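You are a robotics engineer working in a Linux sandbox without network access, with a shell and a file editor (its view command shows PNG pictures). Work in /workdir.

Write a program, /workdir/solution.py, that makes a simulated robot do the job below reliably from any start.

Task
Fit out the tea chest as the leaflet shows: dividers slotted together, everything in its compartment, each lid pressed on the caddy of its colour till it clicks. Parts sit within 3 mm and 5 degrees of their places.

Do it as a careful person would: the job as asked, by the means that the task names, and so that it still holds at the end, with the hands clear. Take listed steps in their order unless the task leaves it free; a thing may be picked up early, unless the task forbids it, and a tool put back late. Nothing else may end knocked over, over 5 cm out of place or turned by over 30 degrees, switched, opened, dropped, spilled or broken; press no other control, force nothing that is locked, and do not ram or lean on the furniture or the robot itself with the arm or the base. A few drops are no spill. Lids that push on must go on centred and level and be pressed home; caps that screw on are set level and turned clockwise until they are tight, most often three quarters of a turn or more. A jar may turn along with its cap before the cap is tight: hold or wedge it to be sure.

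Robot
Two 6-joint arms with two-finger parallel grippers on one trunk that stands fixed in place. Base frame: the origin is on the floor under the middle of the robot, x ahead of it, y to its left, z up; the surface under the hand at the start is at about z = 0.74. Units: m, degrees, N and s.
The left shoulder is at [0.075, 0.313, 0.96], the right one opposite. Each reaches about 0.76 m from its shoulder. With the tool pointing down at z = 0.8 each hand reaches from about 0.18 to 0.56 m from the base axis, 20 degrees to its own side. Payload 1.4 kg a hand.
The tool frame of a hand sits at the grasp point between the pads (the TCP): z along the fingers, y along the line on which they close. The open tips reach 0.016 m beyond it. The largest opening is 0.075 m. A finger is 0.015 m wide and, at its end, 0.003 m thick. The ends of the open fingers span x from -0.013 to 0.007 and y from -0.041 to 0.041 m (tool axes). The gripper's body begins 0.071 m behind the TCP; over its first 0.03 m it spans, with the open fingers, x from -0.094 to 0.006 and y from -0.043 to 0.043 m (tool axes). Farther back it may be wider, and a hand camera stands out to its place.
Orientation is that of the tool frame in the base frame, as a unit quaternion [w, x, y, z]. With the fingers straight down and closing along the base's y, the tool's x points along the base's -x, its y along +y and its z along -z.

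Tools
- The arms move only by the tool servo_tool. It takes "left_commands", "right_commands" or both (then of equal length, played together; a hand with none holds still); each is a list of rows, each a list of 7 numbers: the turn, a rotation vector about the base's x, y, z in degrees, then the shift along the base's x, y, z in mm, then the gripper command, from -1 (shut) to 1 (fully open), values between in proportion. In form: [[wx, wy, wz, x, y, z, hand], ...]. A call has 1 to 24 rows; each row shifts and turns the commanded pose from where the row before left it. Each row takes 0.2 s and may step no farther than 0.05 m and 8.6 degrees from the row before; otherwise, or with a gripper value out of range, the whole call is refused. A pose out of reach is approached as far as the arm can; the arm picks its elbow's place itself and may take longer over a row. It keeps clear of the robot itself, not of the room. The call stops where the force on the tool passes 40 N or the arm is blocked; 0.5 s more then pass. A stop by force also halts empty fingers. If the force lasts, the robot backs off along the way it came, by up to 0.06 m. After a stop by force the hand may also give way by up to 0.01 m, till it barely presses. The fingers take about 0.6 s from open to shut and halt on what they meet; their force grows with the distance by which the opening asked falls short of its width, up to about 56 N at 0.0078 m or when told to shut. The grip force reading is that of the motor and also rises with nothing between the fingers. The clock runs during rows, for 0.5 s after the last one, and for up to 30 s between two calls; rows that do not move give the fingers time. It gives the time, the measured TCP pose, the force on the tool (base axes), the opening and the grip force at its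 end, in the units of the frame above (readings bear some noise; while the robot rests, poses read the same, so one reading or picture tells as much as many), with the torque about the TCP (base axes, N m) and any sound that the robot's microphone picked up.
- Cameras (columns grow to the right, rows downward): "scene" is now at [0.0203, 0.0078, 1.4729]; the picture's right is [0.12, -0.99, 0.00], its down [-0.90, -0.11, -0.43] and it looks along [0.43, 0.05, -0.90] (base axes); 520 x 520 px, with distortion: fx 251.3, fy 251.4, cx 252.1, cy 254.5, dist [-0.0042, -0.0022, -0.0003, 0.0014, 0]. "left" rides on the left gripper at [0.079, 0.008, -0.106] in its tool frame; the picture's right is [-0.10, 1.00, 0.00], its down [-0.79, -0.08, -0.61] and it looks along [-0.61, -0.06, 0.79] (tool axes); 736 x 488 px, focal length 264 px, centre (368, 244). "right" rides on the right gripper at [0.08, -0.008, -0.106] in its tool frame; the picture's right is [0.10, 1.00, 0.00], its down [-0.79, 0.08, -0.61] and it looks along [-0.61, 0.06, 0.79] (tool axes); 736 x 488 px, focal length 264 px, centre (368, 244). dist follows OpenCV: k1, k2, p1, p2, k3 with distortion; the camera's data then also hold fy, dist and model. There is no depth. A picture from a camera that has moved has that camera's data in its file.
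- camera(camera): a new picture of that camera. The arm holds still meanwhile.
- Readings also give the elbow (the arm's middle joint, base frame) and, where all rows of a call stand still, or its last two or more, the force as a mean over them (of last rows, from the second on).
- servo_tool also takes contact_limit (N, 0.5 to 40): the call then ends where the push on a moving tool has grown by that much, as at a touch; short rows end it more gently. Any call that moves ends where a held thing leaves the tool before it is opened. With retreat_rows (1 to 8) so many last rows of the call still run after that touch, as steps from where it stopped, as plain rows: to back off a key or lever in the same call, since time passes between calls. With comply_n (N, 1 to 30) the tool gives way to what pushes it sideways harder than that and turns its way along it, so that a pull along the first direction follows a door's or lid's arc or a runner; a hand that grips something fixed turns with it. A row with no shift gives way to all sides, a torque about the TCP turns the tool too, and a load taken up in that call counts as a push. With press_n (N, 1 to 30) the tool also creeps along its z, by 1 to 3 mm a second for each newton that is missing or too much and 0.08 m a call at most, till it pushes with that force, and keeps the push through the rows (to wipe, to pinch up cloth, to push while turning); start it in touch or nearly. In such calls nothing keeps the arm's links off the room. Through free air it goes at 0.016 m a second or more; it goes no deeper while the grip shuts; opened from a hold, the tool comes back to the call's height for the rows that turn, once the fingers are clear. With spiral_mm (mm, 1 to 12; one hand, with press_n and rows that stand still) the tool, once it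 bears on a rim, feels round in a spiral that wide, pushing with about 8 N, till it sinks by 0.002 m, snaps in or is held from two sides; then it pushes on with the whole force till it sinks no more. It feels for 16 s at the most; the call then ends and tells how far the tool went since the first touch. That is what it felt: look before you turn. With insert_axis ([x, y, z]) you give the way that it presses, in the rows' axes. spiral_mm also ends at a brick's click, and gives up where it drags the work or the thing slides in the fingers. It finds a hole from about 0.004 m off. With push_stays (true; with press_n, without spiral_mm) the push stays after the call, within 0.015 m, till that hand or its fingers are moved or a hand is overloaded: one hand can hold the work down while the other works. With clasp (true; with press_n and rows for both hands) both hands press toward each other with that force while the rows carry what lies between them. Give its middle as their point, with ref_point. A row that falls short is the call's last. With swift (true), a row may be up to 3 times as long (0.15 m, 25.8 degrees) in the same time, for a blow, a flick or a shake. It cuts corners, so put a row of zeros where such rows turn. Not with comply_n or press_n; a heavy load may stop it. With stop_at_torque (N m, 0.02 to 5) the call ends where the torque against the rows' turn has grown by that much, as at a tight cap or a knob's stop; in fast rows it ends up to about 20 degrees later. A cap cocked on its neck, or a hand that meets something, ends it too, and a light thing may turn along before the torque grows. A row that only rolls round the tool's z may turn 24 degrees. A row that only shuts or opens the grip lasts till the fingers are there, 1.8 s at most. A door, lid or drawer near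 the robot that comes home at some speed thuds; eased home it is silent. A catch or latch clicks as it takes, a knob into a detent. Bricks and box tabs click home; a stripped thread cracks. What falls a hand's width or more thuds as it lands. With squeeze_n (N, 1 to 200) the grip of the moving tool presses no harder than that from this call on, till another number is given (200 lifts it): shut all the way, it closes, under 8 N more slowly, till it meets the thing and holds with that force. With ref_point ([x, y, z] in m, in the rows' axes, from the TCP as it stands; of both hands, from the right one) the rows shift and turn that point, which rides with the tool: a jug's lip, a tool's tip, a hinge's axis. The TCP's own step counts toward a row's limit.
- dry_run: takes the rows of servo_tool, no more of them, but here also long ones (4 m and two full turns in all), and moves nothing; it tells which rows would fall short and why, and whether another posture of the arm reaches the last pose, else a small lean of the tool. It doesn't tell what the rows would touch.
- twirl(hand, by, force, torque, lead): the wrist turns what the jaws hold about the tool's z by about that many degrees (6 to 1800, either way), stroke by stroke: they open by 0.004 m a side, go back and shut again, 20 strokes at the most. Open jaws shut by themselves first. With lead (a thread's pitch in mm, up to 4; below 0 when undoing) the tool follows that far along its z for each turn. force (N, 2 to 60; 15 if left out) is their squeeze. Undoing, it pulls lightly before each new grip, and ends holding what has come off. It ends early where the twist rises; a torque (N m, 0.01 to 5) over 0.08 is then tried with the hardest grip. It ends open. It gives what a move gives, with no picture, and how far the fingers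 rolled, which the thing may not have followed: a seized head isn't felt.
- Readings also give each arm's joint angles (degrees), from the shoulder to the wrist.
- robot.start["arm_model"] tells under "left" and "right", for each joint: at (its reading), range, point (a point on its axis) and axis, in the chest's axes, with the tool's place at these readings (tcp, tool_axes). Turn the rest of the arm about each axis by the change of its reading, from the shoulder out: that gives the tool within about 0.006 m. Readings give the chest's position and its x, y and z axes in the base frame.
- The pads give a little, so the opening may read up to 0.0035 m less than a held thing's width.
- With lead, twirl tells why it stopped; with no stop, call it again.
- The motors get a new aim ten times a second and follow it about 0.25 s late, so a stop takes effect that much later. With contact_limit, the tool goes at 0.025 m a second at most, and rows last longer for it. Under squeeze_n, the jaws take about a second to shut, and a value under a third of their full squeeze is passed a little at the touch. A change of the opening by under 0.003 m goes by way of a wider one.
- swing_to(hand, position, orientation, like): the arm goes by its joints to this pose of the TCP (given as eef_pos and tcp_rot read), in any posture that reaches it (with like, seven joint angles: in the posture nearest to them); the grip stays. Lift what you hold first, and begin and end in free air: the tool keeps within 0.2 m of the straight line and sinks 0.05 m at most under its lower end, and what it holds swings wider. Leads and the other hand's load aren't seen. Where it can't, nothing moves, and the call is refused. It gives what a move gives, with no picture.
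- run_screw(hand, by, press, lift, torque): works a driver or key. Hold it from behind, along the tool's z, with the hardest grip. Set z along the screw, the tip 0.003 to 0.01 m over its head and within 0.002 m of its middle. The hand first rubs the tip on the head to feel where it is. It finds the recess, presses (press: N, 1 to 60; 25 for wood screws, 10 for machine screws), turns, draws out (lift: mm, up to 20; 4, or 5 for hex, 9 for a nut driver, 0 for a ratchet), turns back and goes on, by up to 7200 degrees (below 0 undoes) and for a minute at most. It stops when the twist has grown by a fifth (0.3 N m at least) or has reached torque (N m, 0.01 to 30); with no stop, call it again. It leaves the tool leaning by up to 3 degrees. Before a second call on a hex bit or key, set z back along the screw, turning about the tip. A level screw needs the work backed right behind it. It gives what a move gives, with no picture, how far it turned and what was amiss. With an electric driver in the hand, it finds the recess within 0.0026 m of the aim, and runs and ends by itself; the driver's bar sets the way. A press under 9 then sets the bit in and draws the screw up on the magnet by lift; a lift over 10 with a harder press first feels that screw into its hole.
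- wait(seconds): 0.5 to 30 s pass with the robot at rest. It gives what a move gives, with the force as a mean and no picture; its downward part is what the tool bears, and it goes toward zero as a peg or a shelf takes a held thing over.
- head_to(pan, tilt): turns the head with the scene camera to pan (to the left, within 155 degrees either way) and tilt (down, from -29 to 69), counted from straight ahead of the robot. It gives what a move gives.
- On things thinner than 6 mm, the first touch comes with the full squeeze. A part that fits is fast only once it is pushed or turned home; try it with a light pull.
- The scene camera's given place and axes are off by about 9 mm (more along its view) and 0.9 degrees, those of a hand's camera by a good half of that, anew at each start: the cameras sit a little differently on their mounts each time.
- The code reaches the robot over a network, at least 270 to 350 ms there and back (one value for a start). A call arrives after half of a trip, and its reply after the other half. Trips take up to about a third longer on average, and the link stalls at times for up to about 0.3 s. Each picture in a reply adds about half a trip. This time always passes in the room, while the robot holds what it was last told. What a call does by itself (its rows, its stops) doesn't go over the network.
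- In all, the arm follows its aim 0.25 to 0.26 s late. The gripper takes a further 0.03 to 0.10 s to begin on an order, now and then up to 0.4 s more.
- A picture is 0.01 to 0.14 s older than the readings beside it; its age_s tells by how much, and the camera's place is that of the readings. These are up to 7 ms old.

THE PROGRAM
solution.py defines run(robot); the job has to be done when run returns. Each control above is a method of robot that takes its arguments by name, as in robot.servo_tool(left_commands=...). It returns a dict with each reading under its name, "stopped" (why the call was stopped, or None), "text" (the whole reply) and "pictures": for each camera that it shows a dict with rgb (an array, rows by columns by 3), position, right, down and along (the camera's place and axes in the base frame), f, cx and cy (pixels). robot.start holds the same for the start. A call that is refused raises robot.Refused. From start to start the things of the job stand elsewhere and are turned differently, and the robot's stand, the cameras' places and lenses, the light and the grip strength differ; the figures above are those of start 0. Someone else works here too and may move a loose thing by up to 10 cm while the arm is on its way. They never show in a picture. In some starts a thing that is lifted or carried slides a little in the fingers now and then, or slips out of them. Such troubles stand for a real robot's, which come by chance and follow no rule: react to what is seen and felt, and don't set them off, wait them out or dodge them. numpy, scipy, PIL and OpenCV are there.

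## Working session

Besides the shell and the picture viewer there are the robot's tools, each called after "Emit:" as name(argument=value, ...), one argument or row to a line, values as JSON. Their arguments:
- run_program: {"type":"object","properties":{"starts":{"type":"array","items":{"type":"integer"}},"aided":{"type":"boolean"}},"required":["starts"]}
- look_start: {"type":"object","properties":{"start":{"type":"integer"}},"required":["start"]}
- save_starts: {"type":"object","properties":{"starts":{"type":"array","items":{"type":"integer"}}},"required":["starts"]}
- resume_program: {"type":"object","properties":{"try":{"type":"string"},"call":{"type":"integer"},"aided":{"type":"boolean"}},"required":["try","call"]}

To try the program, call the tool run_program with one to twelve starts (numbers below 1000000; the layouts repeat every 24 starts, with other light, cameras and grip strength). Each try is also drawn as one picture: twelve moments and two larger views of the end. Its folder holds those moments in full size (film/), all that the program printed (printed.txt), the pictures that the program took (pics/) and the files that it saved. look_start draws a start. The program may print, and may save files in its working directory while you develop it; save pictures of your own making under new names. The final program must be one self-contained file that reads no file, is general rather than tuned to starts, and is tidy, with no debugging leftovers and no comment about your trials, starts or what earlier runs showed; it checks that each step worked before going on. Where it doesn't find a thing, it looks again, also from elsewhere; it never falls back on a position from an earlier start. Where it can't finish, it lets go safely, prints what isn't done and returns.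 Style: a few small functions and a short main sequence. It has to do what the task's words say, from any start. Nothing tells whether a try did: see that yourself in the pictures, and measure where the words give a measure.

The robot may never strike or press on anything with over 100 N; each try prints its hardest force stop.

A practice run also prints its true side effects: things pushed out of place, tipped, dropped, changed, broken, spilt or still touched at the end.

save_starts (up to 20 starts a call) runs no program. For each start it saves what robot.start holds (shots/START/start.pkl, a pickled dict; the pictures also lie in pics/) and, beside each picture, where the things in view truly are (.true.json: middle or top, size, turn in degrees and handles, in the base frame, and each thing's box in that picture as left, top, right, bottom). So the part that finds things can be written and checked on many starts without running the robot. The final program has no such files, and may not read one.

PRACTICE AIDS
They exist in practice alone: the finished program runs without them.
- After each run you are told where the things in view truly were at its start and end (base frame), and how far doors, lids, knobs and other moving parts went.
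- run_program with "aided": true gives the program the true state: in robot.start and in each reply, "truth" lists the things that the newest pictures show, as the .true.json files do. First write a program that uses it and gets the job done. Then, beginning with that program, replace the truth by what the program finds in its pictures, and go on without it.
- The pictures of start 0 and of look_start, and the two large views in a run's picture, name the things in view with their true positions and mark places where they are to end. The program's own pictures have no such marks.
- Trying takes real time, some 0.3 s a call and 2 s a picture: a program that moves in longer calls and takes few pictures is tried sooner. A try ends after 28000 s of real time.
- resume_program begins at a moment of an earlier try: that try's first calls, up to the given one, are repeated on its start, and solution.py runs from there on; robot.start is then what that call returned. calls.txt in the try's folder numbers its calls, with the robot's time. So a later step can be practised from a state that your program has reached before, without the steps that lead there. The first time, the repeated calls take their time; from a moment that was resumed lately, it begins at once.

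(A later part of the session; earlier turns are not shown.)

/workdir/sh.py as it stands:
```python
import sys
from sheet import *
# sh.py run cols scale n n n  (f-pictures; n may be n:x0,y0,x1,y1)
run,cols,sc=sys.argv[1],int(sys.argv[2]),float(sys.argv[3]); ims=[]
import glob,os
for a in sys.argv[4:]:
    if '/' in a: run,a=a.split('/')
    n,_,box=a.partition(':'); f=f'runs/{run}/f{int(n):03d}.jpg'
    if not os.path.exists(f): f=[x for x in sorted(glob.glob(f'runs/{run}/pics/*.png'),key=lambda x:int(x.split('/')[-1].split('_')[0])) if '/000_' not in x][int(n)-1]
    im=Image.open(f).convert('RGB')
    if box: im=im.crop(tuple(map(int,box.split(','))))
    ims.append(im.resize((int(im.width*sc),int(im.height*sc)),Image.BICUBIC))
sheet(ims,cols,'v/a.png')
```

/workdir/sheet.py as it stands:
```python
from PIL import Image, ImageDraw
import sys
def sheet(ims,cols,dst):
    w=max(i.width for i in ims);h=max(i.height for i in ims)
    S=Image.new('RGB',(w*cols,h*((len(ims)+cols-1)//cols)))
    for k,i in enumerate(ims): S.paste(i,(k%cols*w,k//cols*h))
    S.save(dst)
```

```bash
cd /workdir; for s in 13 0 1 6; do echo == $s; awk '/TRUTH over/{f=1} f' runs/012_start$s/out.txt | cut -c1-250 | sed "s/('long divider'[^)]*), //" | head -16; done
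```

```text
== 13
[175 p49 t339] TRUTH over green lid [ 27.03 112.58  69.43   0.14  -0.18  50.01] [('green tea caddy', [0.54, 0.045, 0.778], -39.0, 0), ('green caddy lid', [0.539, 0.042, 0.821], -36.0, 1)]
[176 p49 t341]   lean right 7 miss [ 0.64  1.62  0.59  0.09 -0.14  0.3 ] F [2.4 1.7 1.4] [-0.04, 0.03, -0.02]
[176 p49 t341] on caddy [ 1.47  1.28  1.6  -0.05 -0.16  0.3 ]
[176 p49 t341] TRUTH on green lid [ 27.97 113.95  56.6    0.02  -0.17  49.98] [('green tea caddy', [0.54, 0.043, 0.778], -39.0, 0), ('green caddy lid', [0.54, 0.043, 0.807], -36.0, 1)]
[177 p49 t344]   press 6 miss [ 0.64  1.6  -2.22  0.22 -0.09  0.22] F [1.8 1.7 9.3] False
[177 p49 t344] pressed [ 1.48  1.31 -1.2   0.08 -0.22  0.23]
[177 p49 t344] TRUTH pressed green lid [ 27.96 113.97  53.8    0.17  -0.17  49.9 ] [('green tea caddy', [0.54, 0.043, 0.778], -39.0, 0), ('green caddy lid', [0.541, 0.044, 0.807], -36.0, 0)]
[178 p49 t346] TEXT heard: snap
[178 p49 t346]   press 12 miss [-0.55  1.08 -5.91  0.03  0.34  0.23] F [-2.3 -1.3 16. ] False
[178 p49 t346] pressed [ 0.18  1.93 -4.92  0.28  0.2   0.23]
[178 p49 t346] TRUTH pressed green lid [ 26.64 113.39  50.08   0.18   0.31  49.91] [('green tea caddy', [0.54, 0.043, 0.778], -39.0, 0), ('green caddy lid', [0.54, 0.044, 0.806], -36.0, 0)]
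[179 p49 t349]   press 18 miss [ -3.24  -0.36 -10.55  -0.26   0.75   0.17] F [-3.2 -2.6 24.5] False
[179 p49 t349] pressed [-2.83  3.07 -9.61  0.4   0.69  0.17]
[179 p49 t349] TRUTH pressed green lid [ 23.83 111.83  45.39   0.07   0.82  49.85] [('green tea caddy', [0.541, 0.044, 0.778], -39.0, 0), ('green caddy lid', [0.541, 0.044, 0.806], -36.0, 0)]
[180 p49 t350] TEXT stopped in row 5 (right hand): the arm was blocked; the commanded pose is now the measured one
[180 p49 t350] SETBACK the right arm was stopped: stopped in row 5 (right hand): the arm was blocked; the commanded pose is now the measured one
== 0
[227 p62 t456] TRUTH over green lid [ 28.41 112.14  70.9   -0.     0.01 -42.63] [('green tea caddy', [0.541, 0.146, 0.778], -47.0, 0), ('green caddy lid', [0.539, 0.147, 0.822], 47.0, 0)]
[228 p62 t459]   lean left 8 miss [ 1.49 -0.2   1.76 -0.24 -0.64 -0.05] F [ 6.2 -1.4  1.3] [0.03, 0.14, -0.04]
[228 p62 t459] on caddy [ 1.3   1.51  2.79  0.26 -0.63 -0.05]
[228 p62 t459] TRUTH on green lid [ 29.98 112.23  57.79   0.01  -0.7  -42.64] [('green tea caddy', [0.541, 0.146, 0.778], -47.0, 0), ('green caddy lid', [0.54, 0.146, 0.809], 47.0, 1)]
[229 p62 t462]   press 6 miss [ 1.12  0.81 -2.2  -0.05 -0.09  0.07] F [-1.4  0.5  8.1] False
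[229 p62 t462] pressed [ 0.15  1.93 -1.19  0.02 -0.1   0.07]
[229 p62 t462] TRUTH pressed green lid [ 29.42 113.32  53.81  -0.02  -0.11 -42.52] [('green tea caddy', [0.541, 0.146, 0.778], -47.0, 0), ('green caddy lid', [0.54, 0.147, 0.807], 47.0, 0)]
[230 p62 t464] TEXT heard: snap
[230 p62 t464]   press 12 miss [-0.37  0.52 -4.54  0.09 -0.4  -0.04] F [-0.2 -0.8 15. ] False
[230 p62 t464] pressed [-0.68  0.81 -3.53  0.34 -0.23 -0.04]
[230 p62 t464] TRUTH pressed green lid [ 28.05 113.06  51.47   0.24  -0.35 -42.63] [('green tea caddy', [0.54, 0.146, 0.778], -47.0, 1), ('green caddy lid', [0.54, 0.146, 0.806], 47.0, 1)]
[231 p62 t467]   press 18 miss [-1.53  1.43 -7.2   0.32  0.25  0.07] F [-0.6  0.4 23.1] False
[231 p62 t467] pressed [-2.38  0.59 -6.22  0.06  0.4   0.07]
[231 p62 t467] TRUTH pressed green lid [ 26.65 114.05  48.78   0.21   0.36 -42.52] [('green tea caddy', [0.54, 0.146, 0.778], -47.0, 0), ('green caddy lid', [0.54, 0.146, 0.806], 47.0, 0)]
[232 p62 t469] TEXT stopped in row 8 (left hand): the arm was blocked; the commanded pose is now the measured one
[232 p62 t469] SETBACK the left arm was stopped: stopped in row 8 (left hand): the arm was blocked; the commanded pose is now the measured one
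== 1
[225 p67 t468] TRUTH over green lid [ 27.7  110.13  69.56   0.16   0.04  41.26] [('green tea caddy', [0.54, 0.044, 0.778], -126.0, 0), ('green caddy lid', [0.536, 0.04, 0.82], 13.0, 1)]
[226 p67 t471]   lean right 7 miss [ 0.46  2.65  9.14  0.58 -0.55  0.16] F [0.6 0.6 1.9] [0.05, 0.03, 0.02]
[226 p67 t471] on caddy [ 1.19  1.15 10.17  0.07 -0.79  0.16]
[226 p67 t471] TRUTH on green lid [ 28.14 113.65  65.17   0.35  -0.73  41.46] [('green tea caddy', [0.541, 0.045, 0.779], -126.0, 2), ('green caddy lid', [0.538, 0.042, 0.816], 13.0, 0)]
[227 p67 t473]   press 6 miss [ 1.76  4.83  5.63  1.09 -0.98  0.21] F [-1.5  0.2  9.3] False
[227 p67 t473] pressed [ 3.86  1.98  6.69  0.18 -1.45  0.21]
[227 p67 t473] TRUTH pressed green lid [ 29.59 116.03  61.69   0.69  -1.32  41.51] [('green tea caddy', [0.542, 0.046, 0.779], -126.0, 3), ('green caddy lid', [0.54, 0.044, 0.816], 14.0, 1)]
[228 p67 t476] TEXT heard: snap
[228 p67 t476]   press 12 miss [-0.03  3.93 -6.58  0.68 -0.52  0.18] F [ 2.8  1.9 15.3] False
[228 p67 t476] pressed [ 1.72  2.46 -5.55  0.17 -0.83  0.18]
[228 p67 t476] TRUTH pressed green lid [ 27.67 114.98  49.45   0.46  -0.74  41.48] [('green tea caddy', [0.539, 0.046, 0.778], -124.0, 0), ('green caddy lid', [0.539, 0.045, 0.806], 13.0, 1)]
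[229 p67 t479] TEXT stopped in row 8 (right hand): the arm was blocked; the commanded pose is now the measured one
[229 p67 t479] SETBACK the right arm was stopped: stopped in row 8 (right hand): the arm was blocked; the commanded pose is now the measured one
[230 p67 t481]   move right 5 miss [-6.2  -5.2  -8.18 -1.39  1.85  0.13] F [-0.2 -0.6 -0.5]
[231 p68 t481]   chest right [ 1.41  2.73 -1.47 -0.12  0.08  0.11] q 0.66 shown 0.24 [0.62 0.66 0.61 0.33 0.28 0.25]
[231 p68 t481]   load green lid by right [-0.67  0.09  2.6   0.23  4.32 -0.13] q 0.63 0.71 shown 0.69 [0.47 0.34 0.59 0.45 0.27 0.56]
== 6
[847 p254 t1355] TRUTH over green lid [ 29.1  114.51  69.87   0.07  -0.03  43.65] [('green tea caddy', [0.58, -0.013, 0.778], -130.0, 0), ('green caddy lid', [0.58, -0.015, 0.82], -113.0, 1)]
[848 p254 t1358]   lean right 7 miss [-0.08  1.    0.36  0.23 -0.02  0.1 ] F [2.3 2.1 0.3] [-0.01, 0.04, 0.04]
[848 p254 t1358] on caddy [ 2.78  1.91  1.38  0.16 -0.17  0.1 ]
[848 p254 t1358] TRUTH on green lid [ 28.71 115.3   56.38   0.22  -0.1   43.53] [('green tea caddy', [0.579, -0.015, 0.778], -130.0, 0), ('green caddy lid', [0.58, -0.014, 0.807], -113.0, 1)]
[849 p254 t1360]   press 6 miss [-1.29  0.66 -2.3   0.32  0.13  0.03] F [-1.5 -1.   8.9] False
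[849 p254 t1360] pressed [ 1.64  2.52 -1.29  0.33 -0.11  0.03]
[849 p254 t1360] TRUTH pressed green lid [ 27.46 114.95  53.71   0.36   0.02  43.46] [('green tea caddy', [0.58, -0.015, 0.778], -130.0, 0), ('green caddy lid', [0.58, -0.014, 0.807], -113.0, 0)]
[850 p254 t1362] TEXT heard: snap
[850 p254 t1362]   press 12 miss [-2.71  0.91 -5.77  0.45  0.18 -0.04] F [-2.4 -2.3 17.1] False
[850 p254 t1362] pressed [ 0.76  3.67 -4.76  0.46 -0.16 -0.04]
[850 p254 t1362] TRUTH pressed green lid [ 26.02 115.19  50.24   0.5    0.02  43.39] [('green tea caddy', [0.58, -0.014, 0.778], -130.0, 0), ('green caddy lid', [0.58, -0.014, 0.806], -114.0, 0)]
[851 p254 t1365]   press 18 miss [ -5.45   0.29 -10.39  -0.01   1.25   0.14] F [-3.5 -2.1 25.1] False
[851 p254 t1365] pressed [-2.11  5.14 -9.43  0.81  0.95  0.15]
[851 p254 t1365] TRUTH pressed green lid [ 22.93 114.28  45.57   0.41   1.21  43.58] [('green tea caddy', [0.58, -0.014, 0.778], -130.0, 0), ('green caddy lid', [0.581, -0.014, 0.806], -114.0, 0)]
[852 p254 t1366] TEXT stopped in row 4 (right hand): the arm was blocked; the commanded pose is now the measured one
[852 p254 t1366] SETBACK the right arm was stopped: stopped in row 4 (right hand): the arm was blocked; the commanded pose is now the measured one
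```

```bash
cd /workdir; cat runs/012_start*/out.txt | grep TEXT | sed 's/^\[[^]]*\]//; s/[0-9][0-9.]*/N/g' | cut -c1-200 | sort | uniq -c | sort -rn | head -40
```

```text
     10  TEXT right hand out of reach, approached as far as the arm can: row N (row N: the arm would meet the other arm; short by N m and N degrees)
      8  TEXT stopped in row N (right hand): the arm was blocked; the commanded pose is now the measured one
      5  TEXT heard: snap
      4  TEXT right hand out of reach, approached as far as the arm can: row N (row N: the arm would meet the robot's body; short by N m and N degrees)
      3  TEXT stopped in row N (right hand): the force on the tool passed its limit at N N (the readings are from after the stop); the commanded pose is now the measured one
      1  TEXT stopped in row N (right hand): the held thing left the tool; the commanded pose is now the measured one
      1  TEXT stopped in row N (left hand): the arm was blocked; the commanded pose is now the measured one
```

```bash
cd /workdir; cat > lg.sh <<'E'
# lg.sh run from-call to-call
awk -v a=$2 -v b=$3 '{n=substr($1,2)+0} n>=a&&n<=b' runs/$1/out.txt | grep -v -e examine -e fingers -e ' survey ' -e nudge | sed -E "s/  +/ /g; s/\[ /[/g" | cut -c1-${W:-210}
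E
sh lg.sh 012_start5 56 135
```

```text
[56 p25 t154] move left 9 miss [4.34 -1.65 -0.9 -0.07 -0.86 -0.33] F [-2.5 0.1 0.4]
[57 p26 t154] sight wood long divider [-0.66 -2.02 0.86 -0.73 -0.02 -0.36] q 0.91 0.91 shown 0.89 [1.05 0.34 3.71 0.24 0.54 0.11]
[57 p26 t154] take wood long divider left 0.63 tilt 1.24 0.00 at [480.38 344.12 747.47 -0.84 -0.91 -0.28]
[58 p26 t156] move left 3 miss [-3.1 0.14 0.4 0. 0.55 0.26] F [-1.9 -0.9 0.5]
[59 p27 t156] sight wood long divider [0.43 1.72 -0.22 -0.22 0.02 0.21] q 0.84 0.93 shown 0.74 [0.82 0.33 1.94 0.23 0.48 0.11]
[62 p27 t161] move left 4 miss [0.23 2.11 -1.18 -0.3 0.11 0.17] F [0. -1. 0.9]
[66 p27 t165] gripped wood long divider 2.90 [-1.44 -0.94 -2.44 0.09 0.32 0.27]
[67 p27 t170] move left 19 miss [0.92 -1.17 1.83 -0.27 -0.26 0.03] F [-3.6 1.5 -1. ]
[68 p28 t170] chest left [-0.09 1.56 -1.07 0.15 0.02 -0.11] q 0.99 shown 0.63 [0.36 0.33 0.41 0.15 0.31 0.12]
[68 p28 t170] load wood long divider by left [-0.7 -0. 1.08 0.19 0.78 0.01] q 0.93 0.99 shown 0.21 [1.07 0.4 2.37 0.35 0.82 0.46]
[68 p28 t170] TRUTH held wood long divider [0.94 -1.96 92.7 0.29 0.34 -89.88] [('long divider', [0.514, 0.132, 0.855], -90.0, 1)]
[68 p28 t170] destination True [504.41 132.87 745.93 0.1 0.13 -90.26] tilt 0.37
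[69 p28 t175] move right 18 miss [0.27 -0.26 -1.95 0.16 -0.22 0.11] F [-0.6 -2. -0.1]
[70 p28 t178] move left 6 miss [-0.79 1.92 -1.77 0.41 0.35 0.25] F [0.6 0. 0.5]
[71 p29 t178] chest left [1.01 1.79 -0.94 -0.02 -0.04 0.3 ] q 0.97 shown 0.61 [0.35 0.32 0.38 0.14 0.24 0.12]
[72 p30 t178] chest right [-0.25 -3.02 0.1 -0.05 -0.06 -0.35] q 0.83 shown 0.71 [0.35 0.33 0.35 0.12 0.17 0.14]
[72 p30 t178] load wood long divider by right [0.12 -0.17 -2.07 -0.85 0.55 -0.63] q 0.90 0.94 shown 0.91 [0.52 0.56 0.39 0.47 0.18 0.38]
[72 p30 t178] load wood long divider by left [0.39 0.45 0.15 0.33 -0.1 0.26] q 0.61 0.99 shown 0.21 [0.39 0.34 0.47 0.33 0.17 0.24]
[72 p30 t178] TRUTH held wood long divider [-1.14 1.27 54.79 -0.91 -0.9 -89.74] [('long divider', [0.51, 0.135, 0.816], -90.0, 2)]
[72 p30 t178] hover [-1.27 -1.14 47.79 -0.01 -1.15 0.26] [6.95 12.63]
[75 p30 t184] lean left 10 miss [-0.08 -2.71 0.36 -0.33 -0.36 -0.35] F [-2.7 -1.1 -1. ] [0.09, -0.07, 0.03]
[76 p30 t186] lean left 5 miss [-0.25 -3.66 -0.16 -1.16 -0.2 -0.41] F [-2.6 0.1 1.1] [-0.23, 0.01, -0.01]
[77 p31 t186] chest left [-0.83 -0.83 -1.58 0.23 -0.02 -0.18] q 0.99 shown 0.60 [0.35 0.32 0.37 0.13 0.22 0.12]
[78 p32 t186] chest right [0.53 -2.21 0.2 -0.08 -0.14 -0.17] q 0.85 shown 0.70 [0.35 0.33 0.35 0.12 0.17 0.14]
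[78 p32 t186] load wood long divider by right [-0.42 -0.27 -0.08 -1.03 0.33 -0.47] q 0.86 0.92 shown 0.88 [0.52 0.57 0.43 0.48 0.2 0.38]
[78 p32 t186] load wood long divider by left [0.36 0.33 0.1 0.39 -0.08 0.19] q 0.64 0.93 shown 0.16 [0.49 0.34 0.49 0.36 0.18 0.27]
[78 p32 t186] TRUTH held wood long divider [0.28 0.24 39.9 -0.21 -1.2 -89.98] [('long divider', [0.511, 0.134, 0.801], -91.0, 2)]
[78 p32 t186] entered [-0.24 0.28 32.9 0.63 -0.89 0.02] [-7.31 -2.9 ]
[79 p32 t189] move left 2 miss [-0.29 -1.04 -0.32 -0.46 -0.05 -0.21] F [2.3 -0.4 -1.1]
[80 p33 t189] chest left [0.53 0.51 -0.57 -0.02 -0.04 0.18] q 0.99 shown 0.61 [0.35 0.32 0.37 0.14 0.23 0.12]
[81 p34 t189] chest right [-0.04 -2.79 0.12 -0.04 -0.05 -0.32] q 0.82 shown 0.71 [0.35 0.33 0.35 0.12 0.17 0.14]
[81 p34 t189] load wood long divider by right [-0.46 -0.65 -0.19 -0.35 -0.1 -0.22] q 0.92 0.93 shown 0.94 [0.52 0.54 0.38 0.46 0.17 0.38]
[81 p34 t189] load wood long divider by left [0.32 0.52 0.1 0.46 -0.1 0.27] q 0.68 0.99 shown 0.21 [0.38 0.35 0.47 0.35 0.17 0.25]
[81 p34 t189] TRUTH held wood long divider [-1.76 -1.47 56.33 -2.17 -1.79 -90.4 ] [('long divider', [0.509, 0.133, 0.817], -91.0, 3)]
[81 p34 t189] hover [1.47 -1.76 49.33 -0.24 -2.52 -0.42] [5.11 17.55]
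[86 p34 t197] lean left 10 miss [0.99 -2.56 -0.33 0.05 -0.41 -0.19] F [1.7 -1.9 -0.2] [0.06, -0.02, 0.05]
[87 p34 t199] lean left 5 miss [1.23 -3.64 0.5 -0.92 0.08 -0.09] F [-2.7 0.9 0.5] [-0.19, -0.02, 0.01]
[88 p35 t199] chest left [-0.68 -0.63 -1.54 0.17 0.03 -0.29] q 0.98 shown 0.59 [0.35 0.32 0.37 0.14 0.23 0.12]
[89 p36 t199] chest right [0.85 -2.02 0.15 -0.06 -0.13 -0.07] q 0.84 shown 0.71 [0.35 0.33 0.35 0.12 0.17 0.14]
[89 p36 t199] load wood long divider by right [-0.28 -0.39 0.13 -0.93 0.18 -0.31] q 0.82 0.92 shown 0.88 [0.52 0.58 0.43 0.49 0.19 0.38]
[89 p36 t199] load wood long divider by left [0.27 0.49 0.06 0.44 -0.09 0.22] q 0.55 0.91 shown 0.16 [0.51 0.34 0.5 0.39 0.18 0.27]
[89 p36 t199] TRUTH held wood long divider [1.65 0.07 40.26 -0.34 -0.76 -89.69] [('long divider', [0.512, 0.134, 0.802], -91.0, 2)]
[89 p36 t199] entered [-0.07 1.65 33.26 0.27 -0.7 0.31] [-6.48 -3. ]
[90 p36 t202] move left 2 miss [0.93 -0.49 -1.52 0.49 -0.03 -0.15] F [2. -1.1 -2.2]
[91 p37 t202] chest left [0.87 1.33 -0.53 0.04 0.01 0.3 ] q 0.98 shown 0.61 [0.35 0.32 0.37 0.14 0.23 0.12]
[92 p38 t202] chest right [-0.13 -3.27 0.1 -0.05 -0.07 -0.36] q 0.82 shown 0.70 [0.35 0.33 0.35 0.12 0.17 0.14]
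[92 p38 t202] load wood long divider by right [-0.46 -0.63 -0.28 -0.2 0.01 -0.17] q 0.91 0.93 shown 0.94 [0.52 0.55 0.38 0.46 0.17 0.38]
[92 p38 t202] load wood long divider by left [0.44 0.53 0.13 0.52 -0.11 0.29] q 0.61 0.97 shown 0.21 [0.41 0.34 0.47 0.35 0.17 0.25]
[92 p38 t202] TRUTH held wood long divider [-1.39 -0.89 53.22 -1.73 -0.84 -90.63] [('long divider', [0.51, 0.133, 0.814], -91.0, 3)]
[92 p38 t202] hover [0.89 -1.39 46.22 -0.57 -1.64 -0.64] [4.18 12.27]
[97 p38 t211] lean left 11 miss [1.19 -1.78 6.1 -0.18 -0.46 0.1 ] F [3. -1.8 1. ] [0.15, 0.07, 0.02]
[98 p38 t213] lean left 5 miss [1.13 -2.24 5.72 -0.92 -0.06 -0.13] F [-7.7 1.3 0.7] [0.05, 0.0, 0.04]
[99 p39 t213] chest left [-0.33 -0.34 -1.72 0.15 -0.01 -0.17] q 0.98 shown 0.60 [0.35 0.32 0.37 0.14 0.23 0.12]
[100 p40 t213] chest right [0.18 -2.88 0.14 -0.08 -0.11 -0.25] q 0.83 shown 0.71 [0.35 0.33 0.35 0.12 0.17 0.14]
[100 p40 t213] load wood long divider by right [-0.42 -0.53 0.01 -0.64 0.26 -0.44] q 0.91 0.93 shown 0.91 [0.52 0.57 0.41 0.47 0.19 0.38]
[100 p40 t213] load wood long divider by left [0.45 0.62 0.11 0.64 -0.13 0.33] q 0.61 0.94 shown 0.21 [0.39 0.34 0.48 0.35 0.18 0.26]
[100 p40 t213] TRUTH held wood long divider [1.34 1.09 45.92 -0.51 -0.48 -89.82] [('long divider', [0.512, 0.135, 0.807], -91.0, 2)]
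[100 p40 t213] entered [-1.09 1.34 38.92 -0.02 -0.63 0.18] [-0.64 2.49]
[101 p40 t216] move left 2 miss [0.67 0.27 -0.55 -0.02 0.45 0.35] F [-9.4 0. -0.8]
[102 p41 t216] chest left [0.08 0.33 -0.39 -0.03 0.03 0.15] q 0.98 shown 0.61 [0.35 0.32 0.37 0.14 0.23 0.12]
[103 p42 t216] chest right [0.07 -3.25 0.08 -0.05 -0.06 -0.34] q 0.84 shown 0.71 [0.35 0.33 0.35 0.12 0.16 0.14]
[103 p42 t216] load wood long divider by right [-0.39 -0.59 -0.26 -0.37 -0.05 -0.17] q 0.90 0.93 shown 0.94 [0.52 0.55 0.38 0.46 0.17 0.38]
[103 p42 t216] load wood long divider by left [0.43 0.52 0.14 0.42 -0.11 0.3 ] q 0.54 0.98 shown 0.21 [0.41 0.35 0.47 0.35 0.17 0.25]
[103 p42 t216] TRUTH held wood long divider [1.2 -0.13 56.22 -2.04 -1.44 -89.9 ] [('long divider', [0.513, 0.134, 0.817], -91.0, 3)]
[103 p42 t216] hover [0.13 1.2 49.22 -0.38 -2.22 0.09] [5.74 16.7 ]
[107 p42 t223] lean left 10 miss [1.39 -2.74 5.46 -0.24 -1.15 -0.12] F [6.1 -1.7 1.9] [0.1, 0.07, 0.03]
[108 p42 t225] lean left 5 miss [1.24 -2.99 5.7 -0.82 -0.76 -0.44] F [-2. 0. 1.] [-0.03, 0.07, -0.01]
[109 p43 t225] chest left [-0.29 -0.79 -1.39 0.16 -0.02 -0.18] q 0.99 shown 0.60 [0.35 0.32 0.37 0.14 0.23 0.12]
[110 p44 t225] chest right [0.45 -2.35 0.11 -0.07 -0.1 -0.21] q 0.82 shown 0.70 [0.35 0.33 0.35 0.12 0.17 0.14]
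[110 p44 t225] load wood long divider by right [-0.39 -0.53 0.07 -0.65 0.22 -0.32] q 0.86 0.93 shown 0.90 [0.52 0.55 0.4 0.46 0.19 0.38]
[110 p44 t225] load wood long divider by left [0.31 0.57 0.07 0.58 -0.11 0.27] q 0.64 0.95 shown 0.21 [0.39 0.34 0.48 0.35 0.18 0.26]
[110 p44 t225] TRUTH held wood long divider [0.49 0.7 45.62 0.01 -1.03 -90.36] [('long divider', [0.511, 0.135, 0.807], -91.0, 1)]
[110 p44 t225] entered [-0.7 0.49 38.62 0.66 -0.64 -0.36] [-0.96 2.21]
[110 p44 t225] SETBACK the wood long divider does not find its grooves
[111 p44 t229] move left 6 miss [-0.12 -0.42 1.82 -0.36 -0.64 -0.07] F [-2.8 0.6 -0.4]
[112 p45 t229] chest left [-0.44 -1.15 -0.93 0.11 -0.02 -0.09] q 1.00 shown 0.64 [0.36 0.33 0.41 0.15 0.29 0.12]
[112 p45 t229] load wood long divider by left [-0.32 -0.1 1.46 0.55 -1.03 0.21] q 0.75 0.94 shown 0.21 [1.07 0.41 2.38 0.34 0.79 0.52]
[112 p45 t229] TRUTH held wood long divider [-0.54 1.07 96.53 -1.04 -0.96 -90.12] [('long divider', [0.511, 0.136, 0.857], -91.0, 1)]
[112 p45 t229] destination True [504.36 133.09 746.07 0.1 0.07 -90.24] tilt 0.47
[113 p45 t232] move right 6 miss [0.14 -3.9 -0.17 -0.15 -0.17 -0.3 ] F [-1.7 -3.4 0.2]
[114 p45 t234] move left 6 miss [-0.01 1.89 -0.9 0.22 0.11 -0.34] F [-1. -0.1 -0.8]
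[115 p46 t234] chest left [0.96 1.72 -1.32 0.02 -0.03 0.23] q 0.97 shown 0.61 [0.35 0.32 0.38 0.14 0.24 0.12]
[116 p47 t234] chest right [-1.41 -3.66 -0.22 -0.07 -0.1 -0.21] q 0.85 shown 0.73 [0.34 0.33 0.38 0.13 0.15 0.12]
[116 p47 t234] load wood long divider by right [0.12 0.42 -1.06 -0.63 2.05 -1.23] q 0.77 0.82 shown 0.87 [0.44 0.38 0.42 0.41 0.25 0.35]
[116 p47 t234] load wood long divider by left [-0.27 0.15 -0.13 0.36 0.06 -0.07] q 0.57 0.94 shown 0.21 [0.46 0.36 0.51 0.33 0.25 0.33]
[116 p47 t234] TRUTH held wood long divider [0.76 1.46 52.25 0.16 0.27 -89.28] [('long divider', [0.509, 0.135, 0.816], -91.0, 2)]
[116 p47 t234] hover [-1.46 0.76 45.25 -0.07 0.28 0.72] [7.93 6.57]
[125 p47 t246] lean left 10 miss [-0.52 -2.5 5.97 -0.19 -0.23 -0.18] F [-1.2 -0.5 0.6] [0.14, 0.02, 0.07]
[126 p47 t248] lean left 5 miss [-0.4 -1.78 6.02 -0.85 -0.09 0.01] F [-9. -0.2 0.9] [0.09, -0.08, 0.02]
[127 p48 t248] chest left [-0.24 0.01 -1.9 0.17 -0.01 -0.15] q 0.98 shown 0.61 [0.35 0.32 0.37 0.14 0.22 0.12]
[128 p49 t248] chest right [-1.16 -3.52 -0.3 -0.02 -0.05 -0.02] q 0.82 shown 0.87 [0.34 0.33 0.36 0.13 0.13 0.12]
[128 p49 t248] load wood long divider by right [0.21 -0.24 -0.3 0.6 -0.39 0.28] q 0.77 0.85 shown 0.88 [0.42 0.39 0.41 0.39 0.27 0.36]
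[128 p49 t248] load wood long divider by left [0.14 0.16 0.07 0.02 -0.06 0.09] q 0.82 0.96 shown 0.21 [0.4 0.35 0.5 0.26 0.26 0.33]
[128 p49 t248] TRUTH held wood long divider [-1.92 0.47 46.7 -1.33 -0.46 -90.41] [('long divider', [0.508, 0.135, 0.809], -92.0, 2)]
[128 p49 t248] entered [-0.47 -1.92 39.7 -0.56 -1.14 -0.42] [-1.11 4.52]
[129 p49 t251] move left 2 miss [-1.42 0.32 -1.39 -0. 0.22 -0.22] F [1. 0.2 -2.7]
[130 p50 t251] chest left [0.56 0.03 -0.47 -0.05 -0.06 0.17] q 0.99 shown 0.62 [0.35 0.32 0.37 0.14 0.22 0.12]
[131 p51 t251] chest right [-1.7 -3.6 -0.06 -0.07 -0.14 -0.23] q 0.87 shown 0.73 [0.34 0.33 0.38 0.13 0.15 0.12]
[131 p51 t251] load wood long divider by right [-0.21 0.21 0.46 -0.61 0.75 -0.86] q 0.77 0.86 shown 0.88 [0.43 0.38 0.41 0.41 0.24 0.34]
[131 p51 t251] load wood long divider by left [-0.21 0.1 -0.11 0.37 0.07 -0.09] q 0.64 0.95 shown 0.21 [0.4 0.36 0.5 0.32 0.24 0.32]
[131 p51 t251] TRUTH held wood long divider [-0.59 0.58 51.5 -1.06 -0.79 -89.48] [('long divider', [0.507, 0.135, 0.816], -92.0, 3)]
[131 p51 t251] hover [-0.58 -0.59 44.5 -0.17 -1.18 0.52] [3.59 9.41]
```

```bash
cd /workdir; for s in 2 5 6 22; do echo == $s; grep -e entered -e ' down ' -e seated -e SETBACK -e 'DONE' -e ' take ' runs/012_start$s/out.txt | sed -E "s/  +/ /g; s/\[ /[/g; s/wood //; s/ t[0-9]+\]/]/" | cut -c1-120 | head -${N:-62}; done
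```

```text
== 2
[57 p26] take long divider right 1.14 tilt 9.74 10.00 at [485.9 100.08 735.95 -0.87 0.3 0.06]
[63 p27] SETBACK the right arm was stopped: stopped in row 1 (right hand): the force on the tool passed its limit at 40 
[65 p28] take long divider right 1.08 tilt 9.78 10.00 at [485.17 101.76 737.83 0. 0.22 -0.01]
[73 p29] SETBACK the long divider was missed
[84 p33] take long divider right 1.01 tilt 10.51 10.00 at [483.42 101.06 745.42 0.36 -0.51 -0.18]
[105 p39] entered [-0.97 -1.74 31.8 -0.59 -0.52 -0.74] [-7.5 -4.9]
[106 p39] down [4.06 -2.96 6.42 -0.39 -1.91 -0.47] [1.71 11.14]
[109 p40] seated [2.81 0.07 18. 0.45 -6.71 -0.24] [1.48 34.52] 0.58 0.91
[109 p40] SETBACK the long divider has not gone home
[112 p41] take long divider right 0.88 tilt 7.08 0.00 at [504.11 -105.79 765.42 5.89 -5.24 91.34]
[135 p47] entered [-0.52 -0.06 35.05 -0.45 -0.39 0.12] [-3.91 -1.98]
[150 p51] entered [-2.64 -2.28 32.94 -1.02 0.1 -0.75] [-4.83 -5.29]
[151 p51] down [2.06 -3.32 4.31 -0.83 -0.94 -0.42] [2. 6.63]
[154 p52] seated [2.55 -0.27 16.5 -0.04 -5.84 0.01] [2.1 30.9] 0.40 0.88
[154 p52] SETBACK the long divider has not gone home
[157 p53] take long divider right 0.88 tilt 1.58 5.00 at [504.37 -112.03 764.11 5.17 -5.18 90.35]
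[176 p59] entered [-0.54 -0.19 37.07 -0.12 -1.29 -0.2 ] [-4.13 2.26]
[191 p63] entered [-0.25 -0.81 37.01 0.15 -1.46 -0.39] [-4.59 2.61]
[202 p67] entered [-0.09 -1.9 38.25 -0.42 -1.25 -0.66] [-2.83 3.34]
[212 p71] entered [-0.41 1.12 33.52 0.87 -0.76 0.27] [-6.36 -2.61]
[212 p71] SETBACK the long divider does not find its grooves
[230 p76] entered [-0.71 0.94 34.96 -0.06 -1.28 0.45] [-6.2 0.12]
[243 p80] entered [-0.7 0.21 34.78 -0.07 -0.91 0.2 ] [-5.46 -0.98]
[255 p84] entered [-0.68 -0.42 36.11 -0.15 -1.1 -0.04] [-4.61 0.84]
[265 p88] entered [-0.41 0.52 35.79 -0.21 -0.98 0.27] [-4.63 0.21]
[265 p88] SETBACK the long divider does not find its grooves
[281 p93] entered [0.78 -1.4 35.26 -1. -0.19 -0.59] [-3.22 -2.26]
[296 p97] entered [-2. -1.6 34.75 -0.3 0.43 -0.73] [-2.19 -4.32]
[311 p101] entered [-0.14 -2.9 34.3 -0.57 0.09 -0.83] [-3.48 -3.91]
[323 p105] entered [-2.24 -1.78 33.63 -0.4 -0.17 -0.33] [-4.8 -3.93]
[323 p105] SETBACK the long divider does not find its grooves
[336 p110] entered [1.83 -3.92 38.66 -1.35 -1.05 -0.49] [-1.93 3.26]
[351 p114] entered [3.67 3.62 35.28 1.61 -1.29 0.22] [-5.9 0.47]
[366 p118] entered [-0.1 0.47 35.13 0.99 -0.99 0.33] [-5.32 -0.42]
[379 p122] entered [0.41 0.15 36.4 -0.28 -0.19 -0.46] [-2.06 -1.14]
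[379 p122] SETBACK the long divider does not find its grooves
[394 p127] entered [0.02 -2.37 32.4 -0.45 0.01 -0.93] [-5.59 -5.6 ]
[395 p127] down [3.48 -2.87 5.53 -0.74 -1.24 -0.4 ] [2.47 8.6 ]
[398 p128] seated [3.16 0.43 18.5 0.85 -7.12 0.14] [0.95 36.04] 0.74 0.93
[398 p128] SETBACK the long divider has not gone home
[401 p129] take long divider right 0.88 tilt 7.42 0.00 at [503.27 -108.24 766.13 6.16 -5.48 90.23]
[419 p135] entered [3.58 2.2 37.58 0.23 -1.78 0.46] [-4.82 3.98]
[428 p139] entered [-0.57 1.5 35.29 0.64 -1.49 0.6 ] [-6.41 0.98]
[439 p143] entered [-0.51 2.05 34.13 0.39 -0.83 0.52] [-5.92 -1.82]
[453 p147] entered [-0.52 2.16 32.5 0.61 -0.66 0.57] [-7.15 -3.86]
[453 p147] SETBACK the long divider does not find its grooves
== 5
[57 p26] take long divider left 0.63 tilt 1.24 0.00 at [480.38 344.12 747.47 -0.84 -0.91 -0.28]
[78 p32] entered [-0.24 0.28 32.9 0.63 -0.89 0.02] [-7.31 -2.9 ]
[89 p36] entered [-0.07 1.65 33.26 0.27 -0.7 0.31] [-6.48 -3. ]
[100 p40] entered [-1.09 1.34 38.92 -0.02 -0.63 0.18] [-0.64 2.49]
[110 p44] entered [-0.7 0.49 38.62 0.66 -0.64 -0.36] [-0.96 2.21]
[110 p44] SETBACK the long divider does not find its grooves
[128 p49] entered [-0.47 -1.92 39.7 -0.56 -1.14 -0.42] [-1.11 4.52]
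[140 p53] entered [-0.49 -3.32 35.78 -1.21 -2.29 -1.41] [-7.91 3.46]
[155 p57] entered [-0.73 -2.91 36.27 -0.99 -1.7 -1.26] [-5.96 2.5 ]
[168 p61] entered [-0.69 -3.21 36.02 -0.63 -1.86 -1.15] [-6.58 2.63]
[168 p61] SETBACK the long divider does not find its grooves
[180 p66] entered [-0.82 0.13 34.34 -0.06 -0.74 0.08] [-5.49 -1.84]
[195 p70] entered [-1.31 1.14 38.91 0.22 -0.66 -0.1 ] [-0.71 2.53]
[205 p74] entered [-0.83 -0.32 35.59 -0.35 -0.58 -0.15] [-3.84 -0.98]
[216 p78] entered [-2.53 1.95 39.7 0.33 -0.43 -0.53] [0.64 2.75]
[216 p78] SETBACK the long divider does not find its grooves
[231 p83] entered [-1.1 -2.87 32.77 -0.17 -0.38 -1.2 ] [-6.16 -4.3 ]
[232 p83] down [4.12 -0.73 5.55 0.01 -1.5 -0.65] [1.84 9.25]
[235 p84] seated [1.59 -0.27 15.24 -0.07 -5.17 0.34] [2.48 27.99] 0.45 0.86
[235 p84] SETBACK the long divider has not gone home
[238 p85] take long divider left 2.01 tilt 1.26 5.00 at [501.07 143.94 762.19 -4.92 -4.95 -91.43]
[264 p91] entered [-0.24 2.2 30.09 1.16 -0.36 0.67] [-8.82 -6.99]
[265 p91] down [2.87 2.69 0.25 0.77 -0.29 0.34] [-0.47 0.96]
[268 p92] seated [-0.02 0.09 0.92 -0.03 0.01 0. ] [0.94 0.91] 0.84 0.44
[268 p92] DONE long divider at y = 0 mm 0.00
[271 p93] take short divider left 0.60 tilt 10.64 10.00 at [400.84 389.15 744.79 0.16 -0.64 -0.08]
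[294 p99] entered [2.28 -2.82 37.91 -0.43 -1.22 -0.23] [-1.31 1.13]
[304 p103] entered [1.69 -3.26 38.72 -0.35 -1.32 -0.35] [-0.6 2.05]
[319 p107] entered [-0.85 -0.32 34.79 0.37 -0.52 -0.08] [-3.73 -2.69]
[328 p111] entered [-0.01 0.24 34.96 0.2 -0.4 0.53] [-3.43 -2.64]
[328 p111] SETBACK the short divider does not find its grooves
[339 p116] entered [2.81 -3.03 38.54 -0.07 -1.89 -0.46] [-1.35 2.43]
[354 p120] entered [-0.18 -0.3 37.02 0.28 -0.52 -0.14] [-1.5 -0.46]
[362 p124] entered [-0.4 -0.12 36.37 0.09 -0.84 -0.01] [-2.47 -0.79]
[370 p128] entered [-0.5 -0.78 37.05 -0.48 -0.8 -0.38] [-1.76 -0.15]
[370 p128] SETBACK the short divider does not find its grooves
[388 p133] entered [-0.39 0.4 33.7 0.33 -0.25 0.39] [-4.55 -4.04]
[389 p133] down [0.79 -0.2 1.07 0.17 -0.36 0.37] [0.71 1.43]
[392 p134] seated [0.1 0.09 0.62 -0.03 -0.13 0.01] [0.49 0.75] 0.90 0.40
[392 p134] DONE short divider at y = -84 mm 0.00
[395 p135] take short divider left 0.51 tilt 5.86 5.00 at [400.78 437.87 744.64 -1.78 -0.58 -0.2 ]
[418 p141] entered [-0.18 -0.45 32.02 0.14 0.1 0.15] [-5.88 -6.08]
[419 p141] down [0.47 -1.18 -0.09 0.19 -0.18 -0.02] [-0.27 0.1 ]
[422 p142] seated [-0.1 0.03 0.34 -0.01 0.35 -0.01] [0.69 -0.01] 0.88 0.40
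[422 p142] DONE short divider at y = -28 mm 0.00
[425 p143] take short divider left 0.48 tilt 5.48 5.00 at [400.15 488.63 744.56 -1.03 -0.38 -0.14]
[443 p149] entered [2.83 -3.09 37.69 -0.11 -0.78 -0.2 ] [-1.1 0.47]
[458 p153] entered [-0.53 -1.48 37.02 0.32 0.28 -0.88] [-0.7 -1.26]
[466 p157] entered [2.9 -3.14 37.82 -0.07 -0.62 -0.07] [-0.81 0.44]
[481 p161] entered [3.08 -4.07 37.73 -0.02 -0.43 -0.4 ] [-0.7 0.16]
[481 p161] SETBACK the short divider does not find its grooves
[495 p166] entered [-0.41 -0.73 32.85 0.53 -0.18 -0.55] [-5.33 -4.97]
[496 p166] down [0.78 -0.56 0.06 -0.09 -0.27 -0.01] [-0.21 0.33]
[499 p167] seated [0.04 0.04 0.31 -0.06 -0.74 -0.04] [-0.43 1.06] 0.82 0.57
[499 p167] DONE short divider at y = 28 mm 0.00
[502 p168] take short divider left 0.44 tilt 5.51 5.00 at [399.22 540.52 744.7 0.57 1.96 -179.99]
[518 p174] entered [-1.27 0.33 30.29 0.11 0.97 -0.11] [-6.74 -8.69]
[519 p174] down [-0.51 0.47 -1.02 0.25 0.19 -0.03] [-0.82 -1.21]
[522 p175] seated [0.1 -0.01 0.64 -0. -0.16 -0. ] [0.48 0.79] 0.90 0.38
[522 p175] DONE short divider at y = 84 mm 0.00
[525 p176] take green caddy right 10.96 tilt 39.26 40.00 at [586.77 -285.86 747.78 -0. 0.74 -5.86]
[543 p178] take green caddy left 4.97 tilt 5.31 5.00 at [322.93 272.81 740.32 -0.27 -0.23 63.13]
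== 6
[57 p26] take long divider right 2.03 tilt 20.74 20.00 at [538. 103.2 745.41 -0.22 -0.74 0.57]
[77 p32] entered [-0.21 -0.73 30.15 -0.73 -0.78 -0.18] [-9.78 -5.91]
[78 p32] down [4.53 -0.9 6.88 -0.14 -2.22 -0.07] [1.41 12.36]
[81 p33] seated [2.06 0.6 17.14 0.82 -6.65 -0.38] [0.77 33.51] 0.67 0.90
[81 p33] SETBACK the long divider has not gone home
[84 p34] take long divider right 1.64 tilt 12.53 5.00 at [555.24 -100.49 764.79 7.5 -4.08 92.3 ]
[106 p40] entered [-0.56 0.59 34.84 0.53 -1.4 0.36] [-6.61 0.29]
[121 p44] entered [-0.58 1.05 34.08 0.49 -1.34 0.25] [-7.23 -0.62]
[134 p48] entered [-0.48 3.11 33.62 0.56 -1.78 1.08] [-8.78 0.02]
[144 p52] entered [2.57 -0.77 37.92 -0.67 -0.57 0.3 ] [-1.48 1.32]
[144 p52] SETBACK the long divider does not find its grooves
[155 p57] entered [2.24 -3.86 36.56 -0.85 -0.42 -0.11] [-2.47 -0.41]
[165 p61] entered [-1.08 -0.95 32.35 -0.5 -0.4 -0.45] [-6.64 -4.66]
[166 p61] down [1.95 -1.97 8.5 -0.55 -1.42 -0.26] [4.99 12.01]
[169 p62] seated [3. 0.06 18.11 0.22 -6.72 -0.18] [1.56 34.67] 0.81 0.84
[169 p62] SETBACK the long divider has not gone home
[172 p63] take long divider right 1.15 tilt 7.46 0.00 at [548.53 -110.35 766.56 6.7 -4.84 88.77]
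[194 p69] entered [1.29 -3.22 37.35 -1. -0.45 -0.01] [-1.76 0.46]
[206 p73] entered [-0.91 -0.01 35.06 -0.5 -0.64 0.21] [-4.52 -1.37]
[221 p77] entered [-1.4 -1.59 33.91 -0.69 -0.11 -0.33] [-4.38 -3.8 ]
[231 p81] entered [-1.38 -1.97 33.1 -0.58 -0.52 -0.46] [-6.19 -3.6 ]
[231 p81] SETBACK the long divider does not find its grooves
[245 p86] entered [-0.85 0.5 32.11 0.3 -0.77 0.19] [-7.79 -4. ]
[260 p90] entered [-0.87 0.02 32.83 0.23 -0.49 0.01] [-6.38 -3.97]
[273 p94] entered [1.26 -2. 37.32 -0.53 -0.38 0.11] [-1.62 0.26]
[283 p98] entered [1.61 -2.84 36.16 -0.6 -0.04 -0.44] [-1.95 -1.74]
[283 p98] SETBACK the long divider does not find its grooves
[297 p103] entered [-0.58 0.24 31.24 0.97 -0.65 0.09] [-8.36 -5.15]
[298 p103] down [0.86 -0.24 0.08 0.2 -0.19 -0.02] [-0.38 0.54]
[301 p104] seated [0.16 0.19 0.97 0.56 0.23 0.07] [1.54 0.41] 0.85 0.77
[301 p104] DONE long divider at y = 0 mm 0.00
[304 p105] take short divider right 3.11 tilt 30.53 30.00 at [455.97 144.19 746.6 0.17 -0.53 0.47]
[324 p111] entered [-0.66 -0.3 31.06 -0.47 0.38 -0.19] [-6.56 -7.32]
[325 p111] down [0.84 0.12 -0.7 -0.19 0.15 -0.3 ] [-0.55 -0.85]
[328 p112] seated [0.08 -0.15 0.5 -0.07 -0.29 -0.1 ] [0.21 0.8 ] 0.69 0.52
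[328 p112] DONE short divider at y = -84 mm 0.00
[331 p113] take short divider right 16.99 tilt 49.86 50.00 at [457.32 192.9 747.51 0.21 0.14 0.29]
[354 p119] entered [2.61 3.42 37.11 -0.09 -1.4 0.23] [-2.3 0.51]
[369 p123] entered [1.8 3.47 36.98 0.01 -0.36 -0.03] [-1.38 -0.65]
[379 p127] entered [-0.42 1.35 36.62 -0.17 -0.19 0.38] [-1.57 -1.19]
[393 p131] entered [2.35 4.13 36.68 0.13 -0.37 -0.18] [-1.69 -0.94]
[393 p131] SETBACK the short divider does not find its grooves
[404 p136] entered [2.37 2.88 36.87 0.02 -0.42 0.23] [-1.55 -0.7 ]
[419 p140] entered [-0.27 -0.29 32.42 -0.39 1.16 -0.01] [-4.42 -6.75]
[420 p140] down [0.75 1.39 0.37 0.22 -0.31 -0.03] [0.06 0.68]
[423 p141] seated [-0.01 -0.08 0.08 0.03 -0.17 -0. ] [-0.09 0.25] 0.95 0.40
[423 p141] DONE short divider at y = -28 mm 0.00
[426 p142] take short divider left 7.82 tilt 35.92 35.00 at [455.32 292.35 745.56 1.44 -0.33 -179.52]
[444 p148] entered [-1.88 -3.66 37.03 -0.67 0.05 0. ] [-0.91 -1.02]
[456 p152] entered [-0.4 -0.58 34.75 -0.73 -0.06 -0.08] [-3.31 -3.19]
[467 p156] entered [-1.47 -2.98 38.39 -0.49 0.2 0. ] [0.59 0.19]
[482 p160] entered [-1.95 -3.44 37.61 -0.81 -0.09 -0.12] [-0.48 -0.3 ]
[482 p160] SETBACK the short divider does not find its grooves
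[494 p165] entered [-0.83 -3.4 38.45 -0.62 -0.48 0.04] [-0.03 0.93]
[509 p169] entered [-1.64 -3.83 38.36 -0.15 -0.39 -0.24] [-0.03 0.75]
[522 p173] entered [-2.85 -2.92 38.32 -0.47 -0.42 -0.02] [-0.1 0.74]
[536 p177] entered [-3.06 -4.58 38.11 -0.96 -0.23 -0.34] [-0.12 0.34]
[536 p177] SETBACK the short divider does not find its grooves
[548 p182] entered [-0.58 -1.31 36.45 0.04 -0.09 -0.15] [-1.64 -1.46]
[560 p186] entered [-0.81 -1.54 36.69 -0.52 -0.09 0.01] [-1.4 -1.22]
[575 p190] entered [-0.55 -3.83 37.98 -0.9 -0.08 -0.12] [-0.1 0.06]
[589 p194] entered [0.01 -0.16 33.89 0.05 -0.24 -0.07] [-4.35 -3.87]
== 22
[81 p37] take long divider left 0.92 tilt 5.73 5.00 at [504.26 537.76 740.77 -0.76 -0.68 -0.53]
[99 p43] entered [-2.96 -1.43 33.19 -0.43 0.06 -0.06] [-4.68 -4.95]
[100 p43] down [-3.16 1.85 27.21 0.92 1.14 0.69] [30. 24.42]
[103 p44] seated [-0.82 -0.05 -7.87 0.01 2.43 -0.02] [-1.86 -13.87] 0.29 0.37
[103 p44] SETBACK the long divider has not gone home
[106 p45] SETBACK the long divider is not where it was
[119 p50] take long divider left 1.30 tilt 0.82 0.00 at [527.19 312.36 747.36 0.9 0.11 85.9 ]
[139 p56] entered [1.81 -0.58 32.36 -0.55 -0.49 0.01] [-6.84 -4.44]
[140 p56] down [6.53 0.59 6.35 0.02 -1.07 -0.29] [3.7 9. ]
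[143 p57] seated [0.05 -0.13 0.62 0.04 0.28 0.13] [1.32 -0.07] 0.49 0.43
[143 p57] DONE long divider at y = 0 mm 0.00
[146 p58] take short divider left 0.82 tilt 14.88 15.00 at [419.03 386.41 744.84 -1.54 0.2 -0.23]
[167 p64] entered [-0.71 -0.43 32.56 -0.4 -0.17 -0.37] [-5.62 -5.27]
[168 p64] down [1.22 0.25 1.07 -0.18 -0.28 0.24] [0.79 1.36]
[171 p65] seated [0.03 0.03 1.18 -0.08 0.03 0. ] [1.21 1.16] 0.86 0.74
[171 p65] DONE short divider at y = -84 mm 0.00
[174 p66] take short divider left 0.61 tilt 10.98 10.00 at [416.13 344.53 748.79 -1.47 -0.88 -0.22]
[191 p72] entered [4.31 -3.11 38.05 -0.45 -3.13 -0.67] [-3.09 3.2 ]
[200 p76] entered [1.1 -0.64 37.05 0.32 -2.57 -0.51] [-3.53 1.63]
[213 p80] entered [0.96 -0.86 38.21 0.07 -1.25 -0.56] [-1.05 1.47]
[224 p84] entered [2.71 -4.26 37.97 -0.56 -2.2 -0.66] [-2.24 2.19]
[224 p84] SETBACK the short divider does not find its grooves
[236 p89] entered [-2.94 -1.25 38.44 0.08 -0.61 -0.7 ] [-0.18 1.05]
[246 p93] entered [0.09 -0.5 38.45 -0.05 -0.54 -0.06] [-0.1 0.99]
[255 p97] entered [3.31 -0.1 36.62 -0.35 -1.39 -0.04] [-2.77 0.01]
[269 p101] entered [1.56 -1.12 36.86 0.07 -1.57 -0.8 ] [-2.72 0.44]
[269 p101] SETBACK the short divider does not find its grooves
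[281 p106] entered [1.04 -0.19 35.34 0.56 -0.58 0.04] [-3.24 -2.08]
[293 p110] entered [0.84 -2.4 34.85 0.03 -0.74 -0.89] [-3.9 -2.41]
[306 p114] entered [2.51 -3.2 36.13 -0.84 -0.63 0.11] [-2.51 -1.24]
[321 p118] entered [-0.26 -0.13 34.79 0.36 -0.06 -0.19] [-3.27 -3.15]
[321 p118] SETBACK the short divider does not find its grooves
[333 p123] entered [0.41 0.22 33.35 0.52 -0.26 0.13] [-4.91 -4.39]
[334 p123] down [8.01 -2.07 19.22 -0.21 -2.01 0.16] [17.2 21.24]
[337 p124] seated [-0.59 -0.02 -3.65 0.01 1.75 -0.01] [-1.89 -5.41] 0.08 0.31
[337 p124] SETBACK the short divider has not gone home
[340 p125] SETBACK the short divider is not where it was
[342 p126] SETBACK the short divider is not where it was
[344 p127] take short divider left 0.64 tilt 9.75 10.00 at [419.55 436.79 744.8 -0.43 0.26 -0.36]
[360 p133] entered [-0.67 0.44 31.86 -0.05 0.21 0.11] [-5.92 -6.35]
[361 p133] down [-0.59 -0.88 0.22 0.12 -0.08 -0.29] [0.14 0.3 ]
[364 p134] seated [0. -0.23 0.62 -0.41 0.12 0.05] [0.74 0.5 ] 0.86 0.56
[364 p134] DONE short divider at y = -28 mm 0.00
[375 p138] take short divider left 0.59 tilt 10.15 10.00 at [417.21 488.51 746.32 0.41 -0.14 -0.1 ]
[393 p144] entered [4.06 -1.33 40.42 -0.24 0.42 -0.03] [2.84 2. ]
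[403 p148] entered [1.34 -1.07 40.41 -0.31 0.99 -0.07] [3.4 1.42]
[413 p152] entered [2.92 -1.03 40.43 -0.14 0.45 0.07] [2.88 1.98]
[428 p156] entered [1.17 -1.18 40.26 0.31 0.52 0.18] [2.78 1.74]
[428 p156] SETBACK the short divider does not find its grooves
[439 p161] entered [2.88 0.33 40.95 -0.08 -0.64 -0.23] [2.31 3.6 ]
[448 p165] entered [2.31 -0.44 40.94 0.1 -0.77 -0.24] [2.17 3.71]
[463 p169] entered [2.05 -1.04 40.66 0.24 -1.02 -0.32] [1.63 3.69]
[474 p173] entered [1.8 -0.73 40.7 0.17 -0.65 0.07] [2.05 3.35]
[474 p173] SETBACK the short divider does not find its grooves
[489 p178] entered [3.07 -0.49 41. 0.33 -0.89 0.24] [2.1 3.89]
[504 p182] entered [2.5 -1.2 40.85 0.24 -1.05 -0.15] [1.8 3.91]
[511 p186] entered [1.97 -1.29 40.97 0.06 -0.95 -0.09] [2.02 3.92]
[520 p190] entered [2.65 -0.85 40.7 0.4 -1.25 0.05] [1.44 3.95]
[520 p190] SETBACK the short divider does not find its grooves
[532 p195] entered [3.17 -0.53 41.05 0.19 -1.78 -0.14] [1.26 4.84]
[540 p199] entered [1.7 -0.64 41.23 -0.25 -0.5 -0.02] [2.72 3.74]
[550 p203] entered [3.67 -0.83 41.23 0.13 -1.85 -0.24] [1.38 5.08]
```

```bash
cd /workdir; tail -qn1 runs/012_start*/out.txt; ls -la --time-style=full-iso runs/012_start22/ | awk '{print $7,$9}' | sed -n '1,400p' | awk 'NR%12==0' | cut -c1-8,19-; nproc; ps aux --sort=-%cpu | head -5 | cut -c1-150
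```

```text
[236 p64 t476] real 1012.80 cpu 60.29
[233 p69 t485] real 1056.97 cpu 81.61
[184 p51 t356] real 809.53 cpu 59.87
[455 p147 t741] real 1685.98 cpu 79.17
[857 p309 t1408] real 3788.77 cpu 208.72
[597 p185 t967] real 2334.27 cpu 103.57
[856 p256 t1373] real 3297.67 cpu 118.76
[287 p66 t540] real 1235.66 cpu 69.34
23:17:44 f044.jpg
23:22:14 f060.jpg
23:24:49 f072.jpg
23:26:41 f084.jpg
23:28:24 f096.jpg
23:30:10 f108.jpg
23:32:14 f120.jpg
23:34:22 f132.jpg
23:37:29 f147.jpg
23:39:30 f159.jpg
23:41:43 f171.jpg
23:44:30 f183.jpg
23:46:47 f195.jpg
23:49:05 f207.jpg
23:51:42 f219.jpg
23:53:48 f231.jpg
23:56:58 f243.jpg
23:59:28 f255.jpg
00:02:00 f267.jpg
00:04:30 f279.jpg
00:06:50 f291.jpg
00:08:53 f303.jpg
00:10:15 printed.txt
2
USER       PID %CPU %MEM    VSZ   RSS TTY      STAT START   TIME COMMAND
agent     4878 50.0  0.1   7112  4236 ?        R    00:14   0:00 ps aux --sort=-%cpu
root        48  3.8  0.0      0     0 ?        S    Dec21  12:13 [kswapd0]
root      4535  0.8  0.0      0     0 ?        I    Dec21   0:34 [kdamond.0]
```

```bash
cd /workdir; python3 sh.py 012_start5 2 1.0 99 100 103 108
```

```text
(no output)
```

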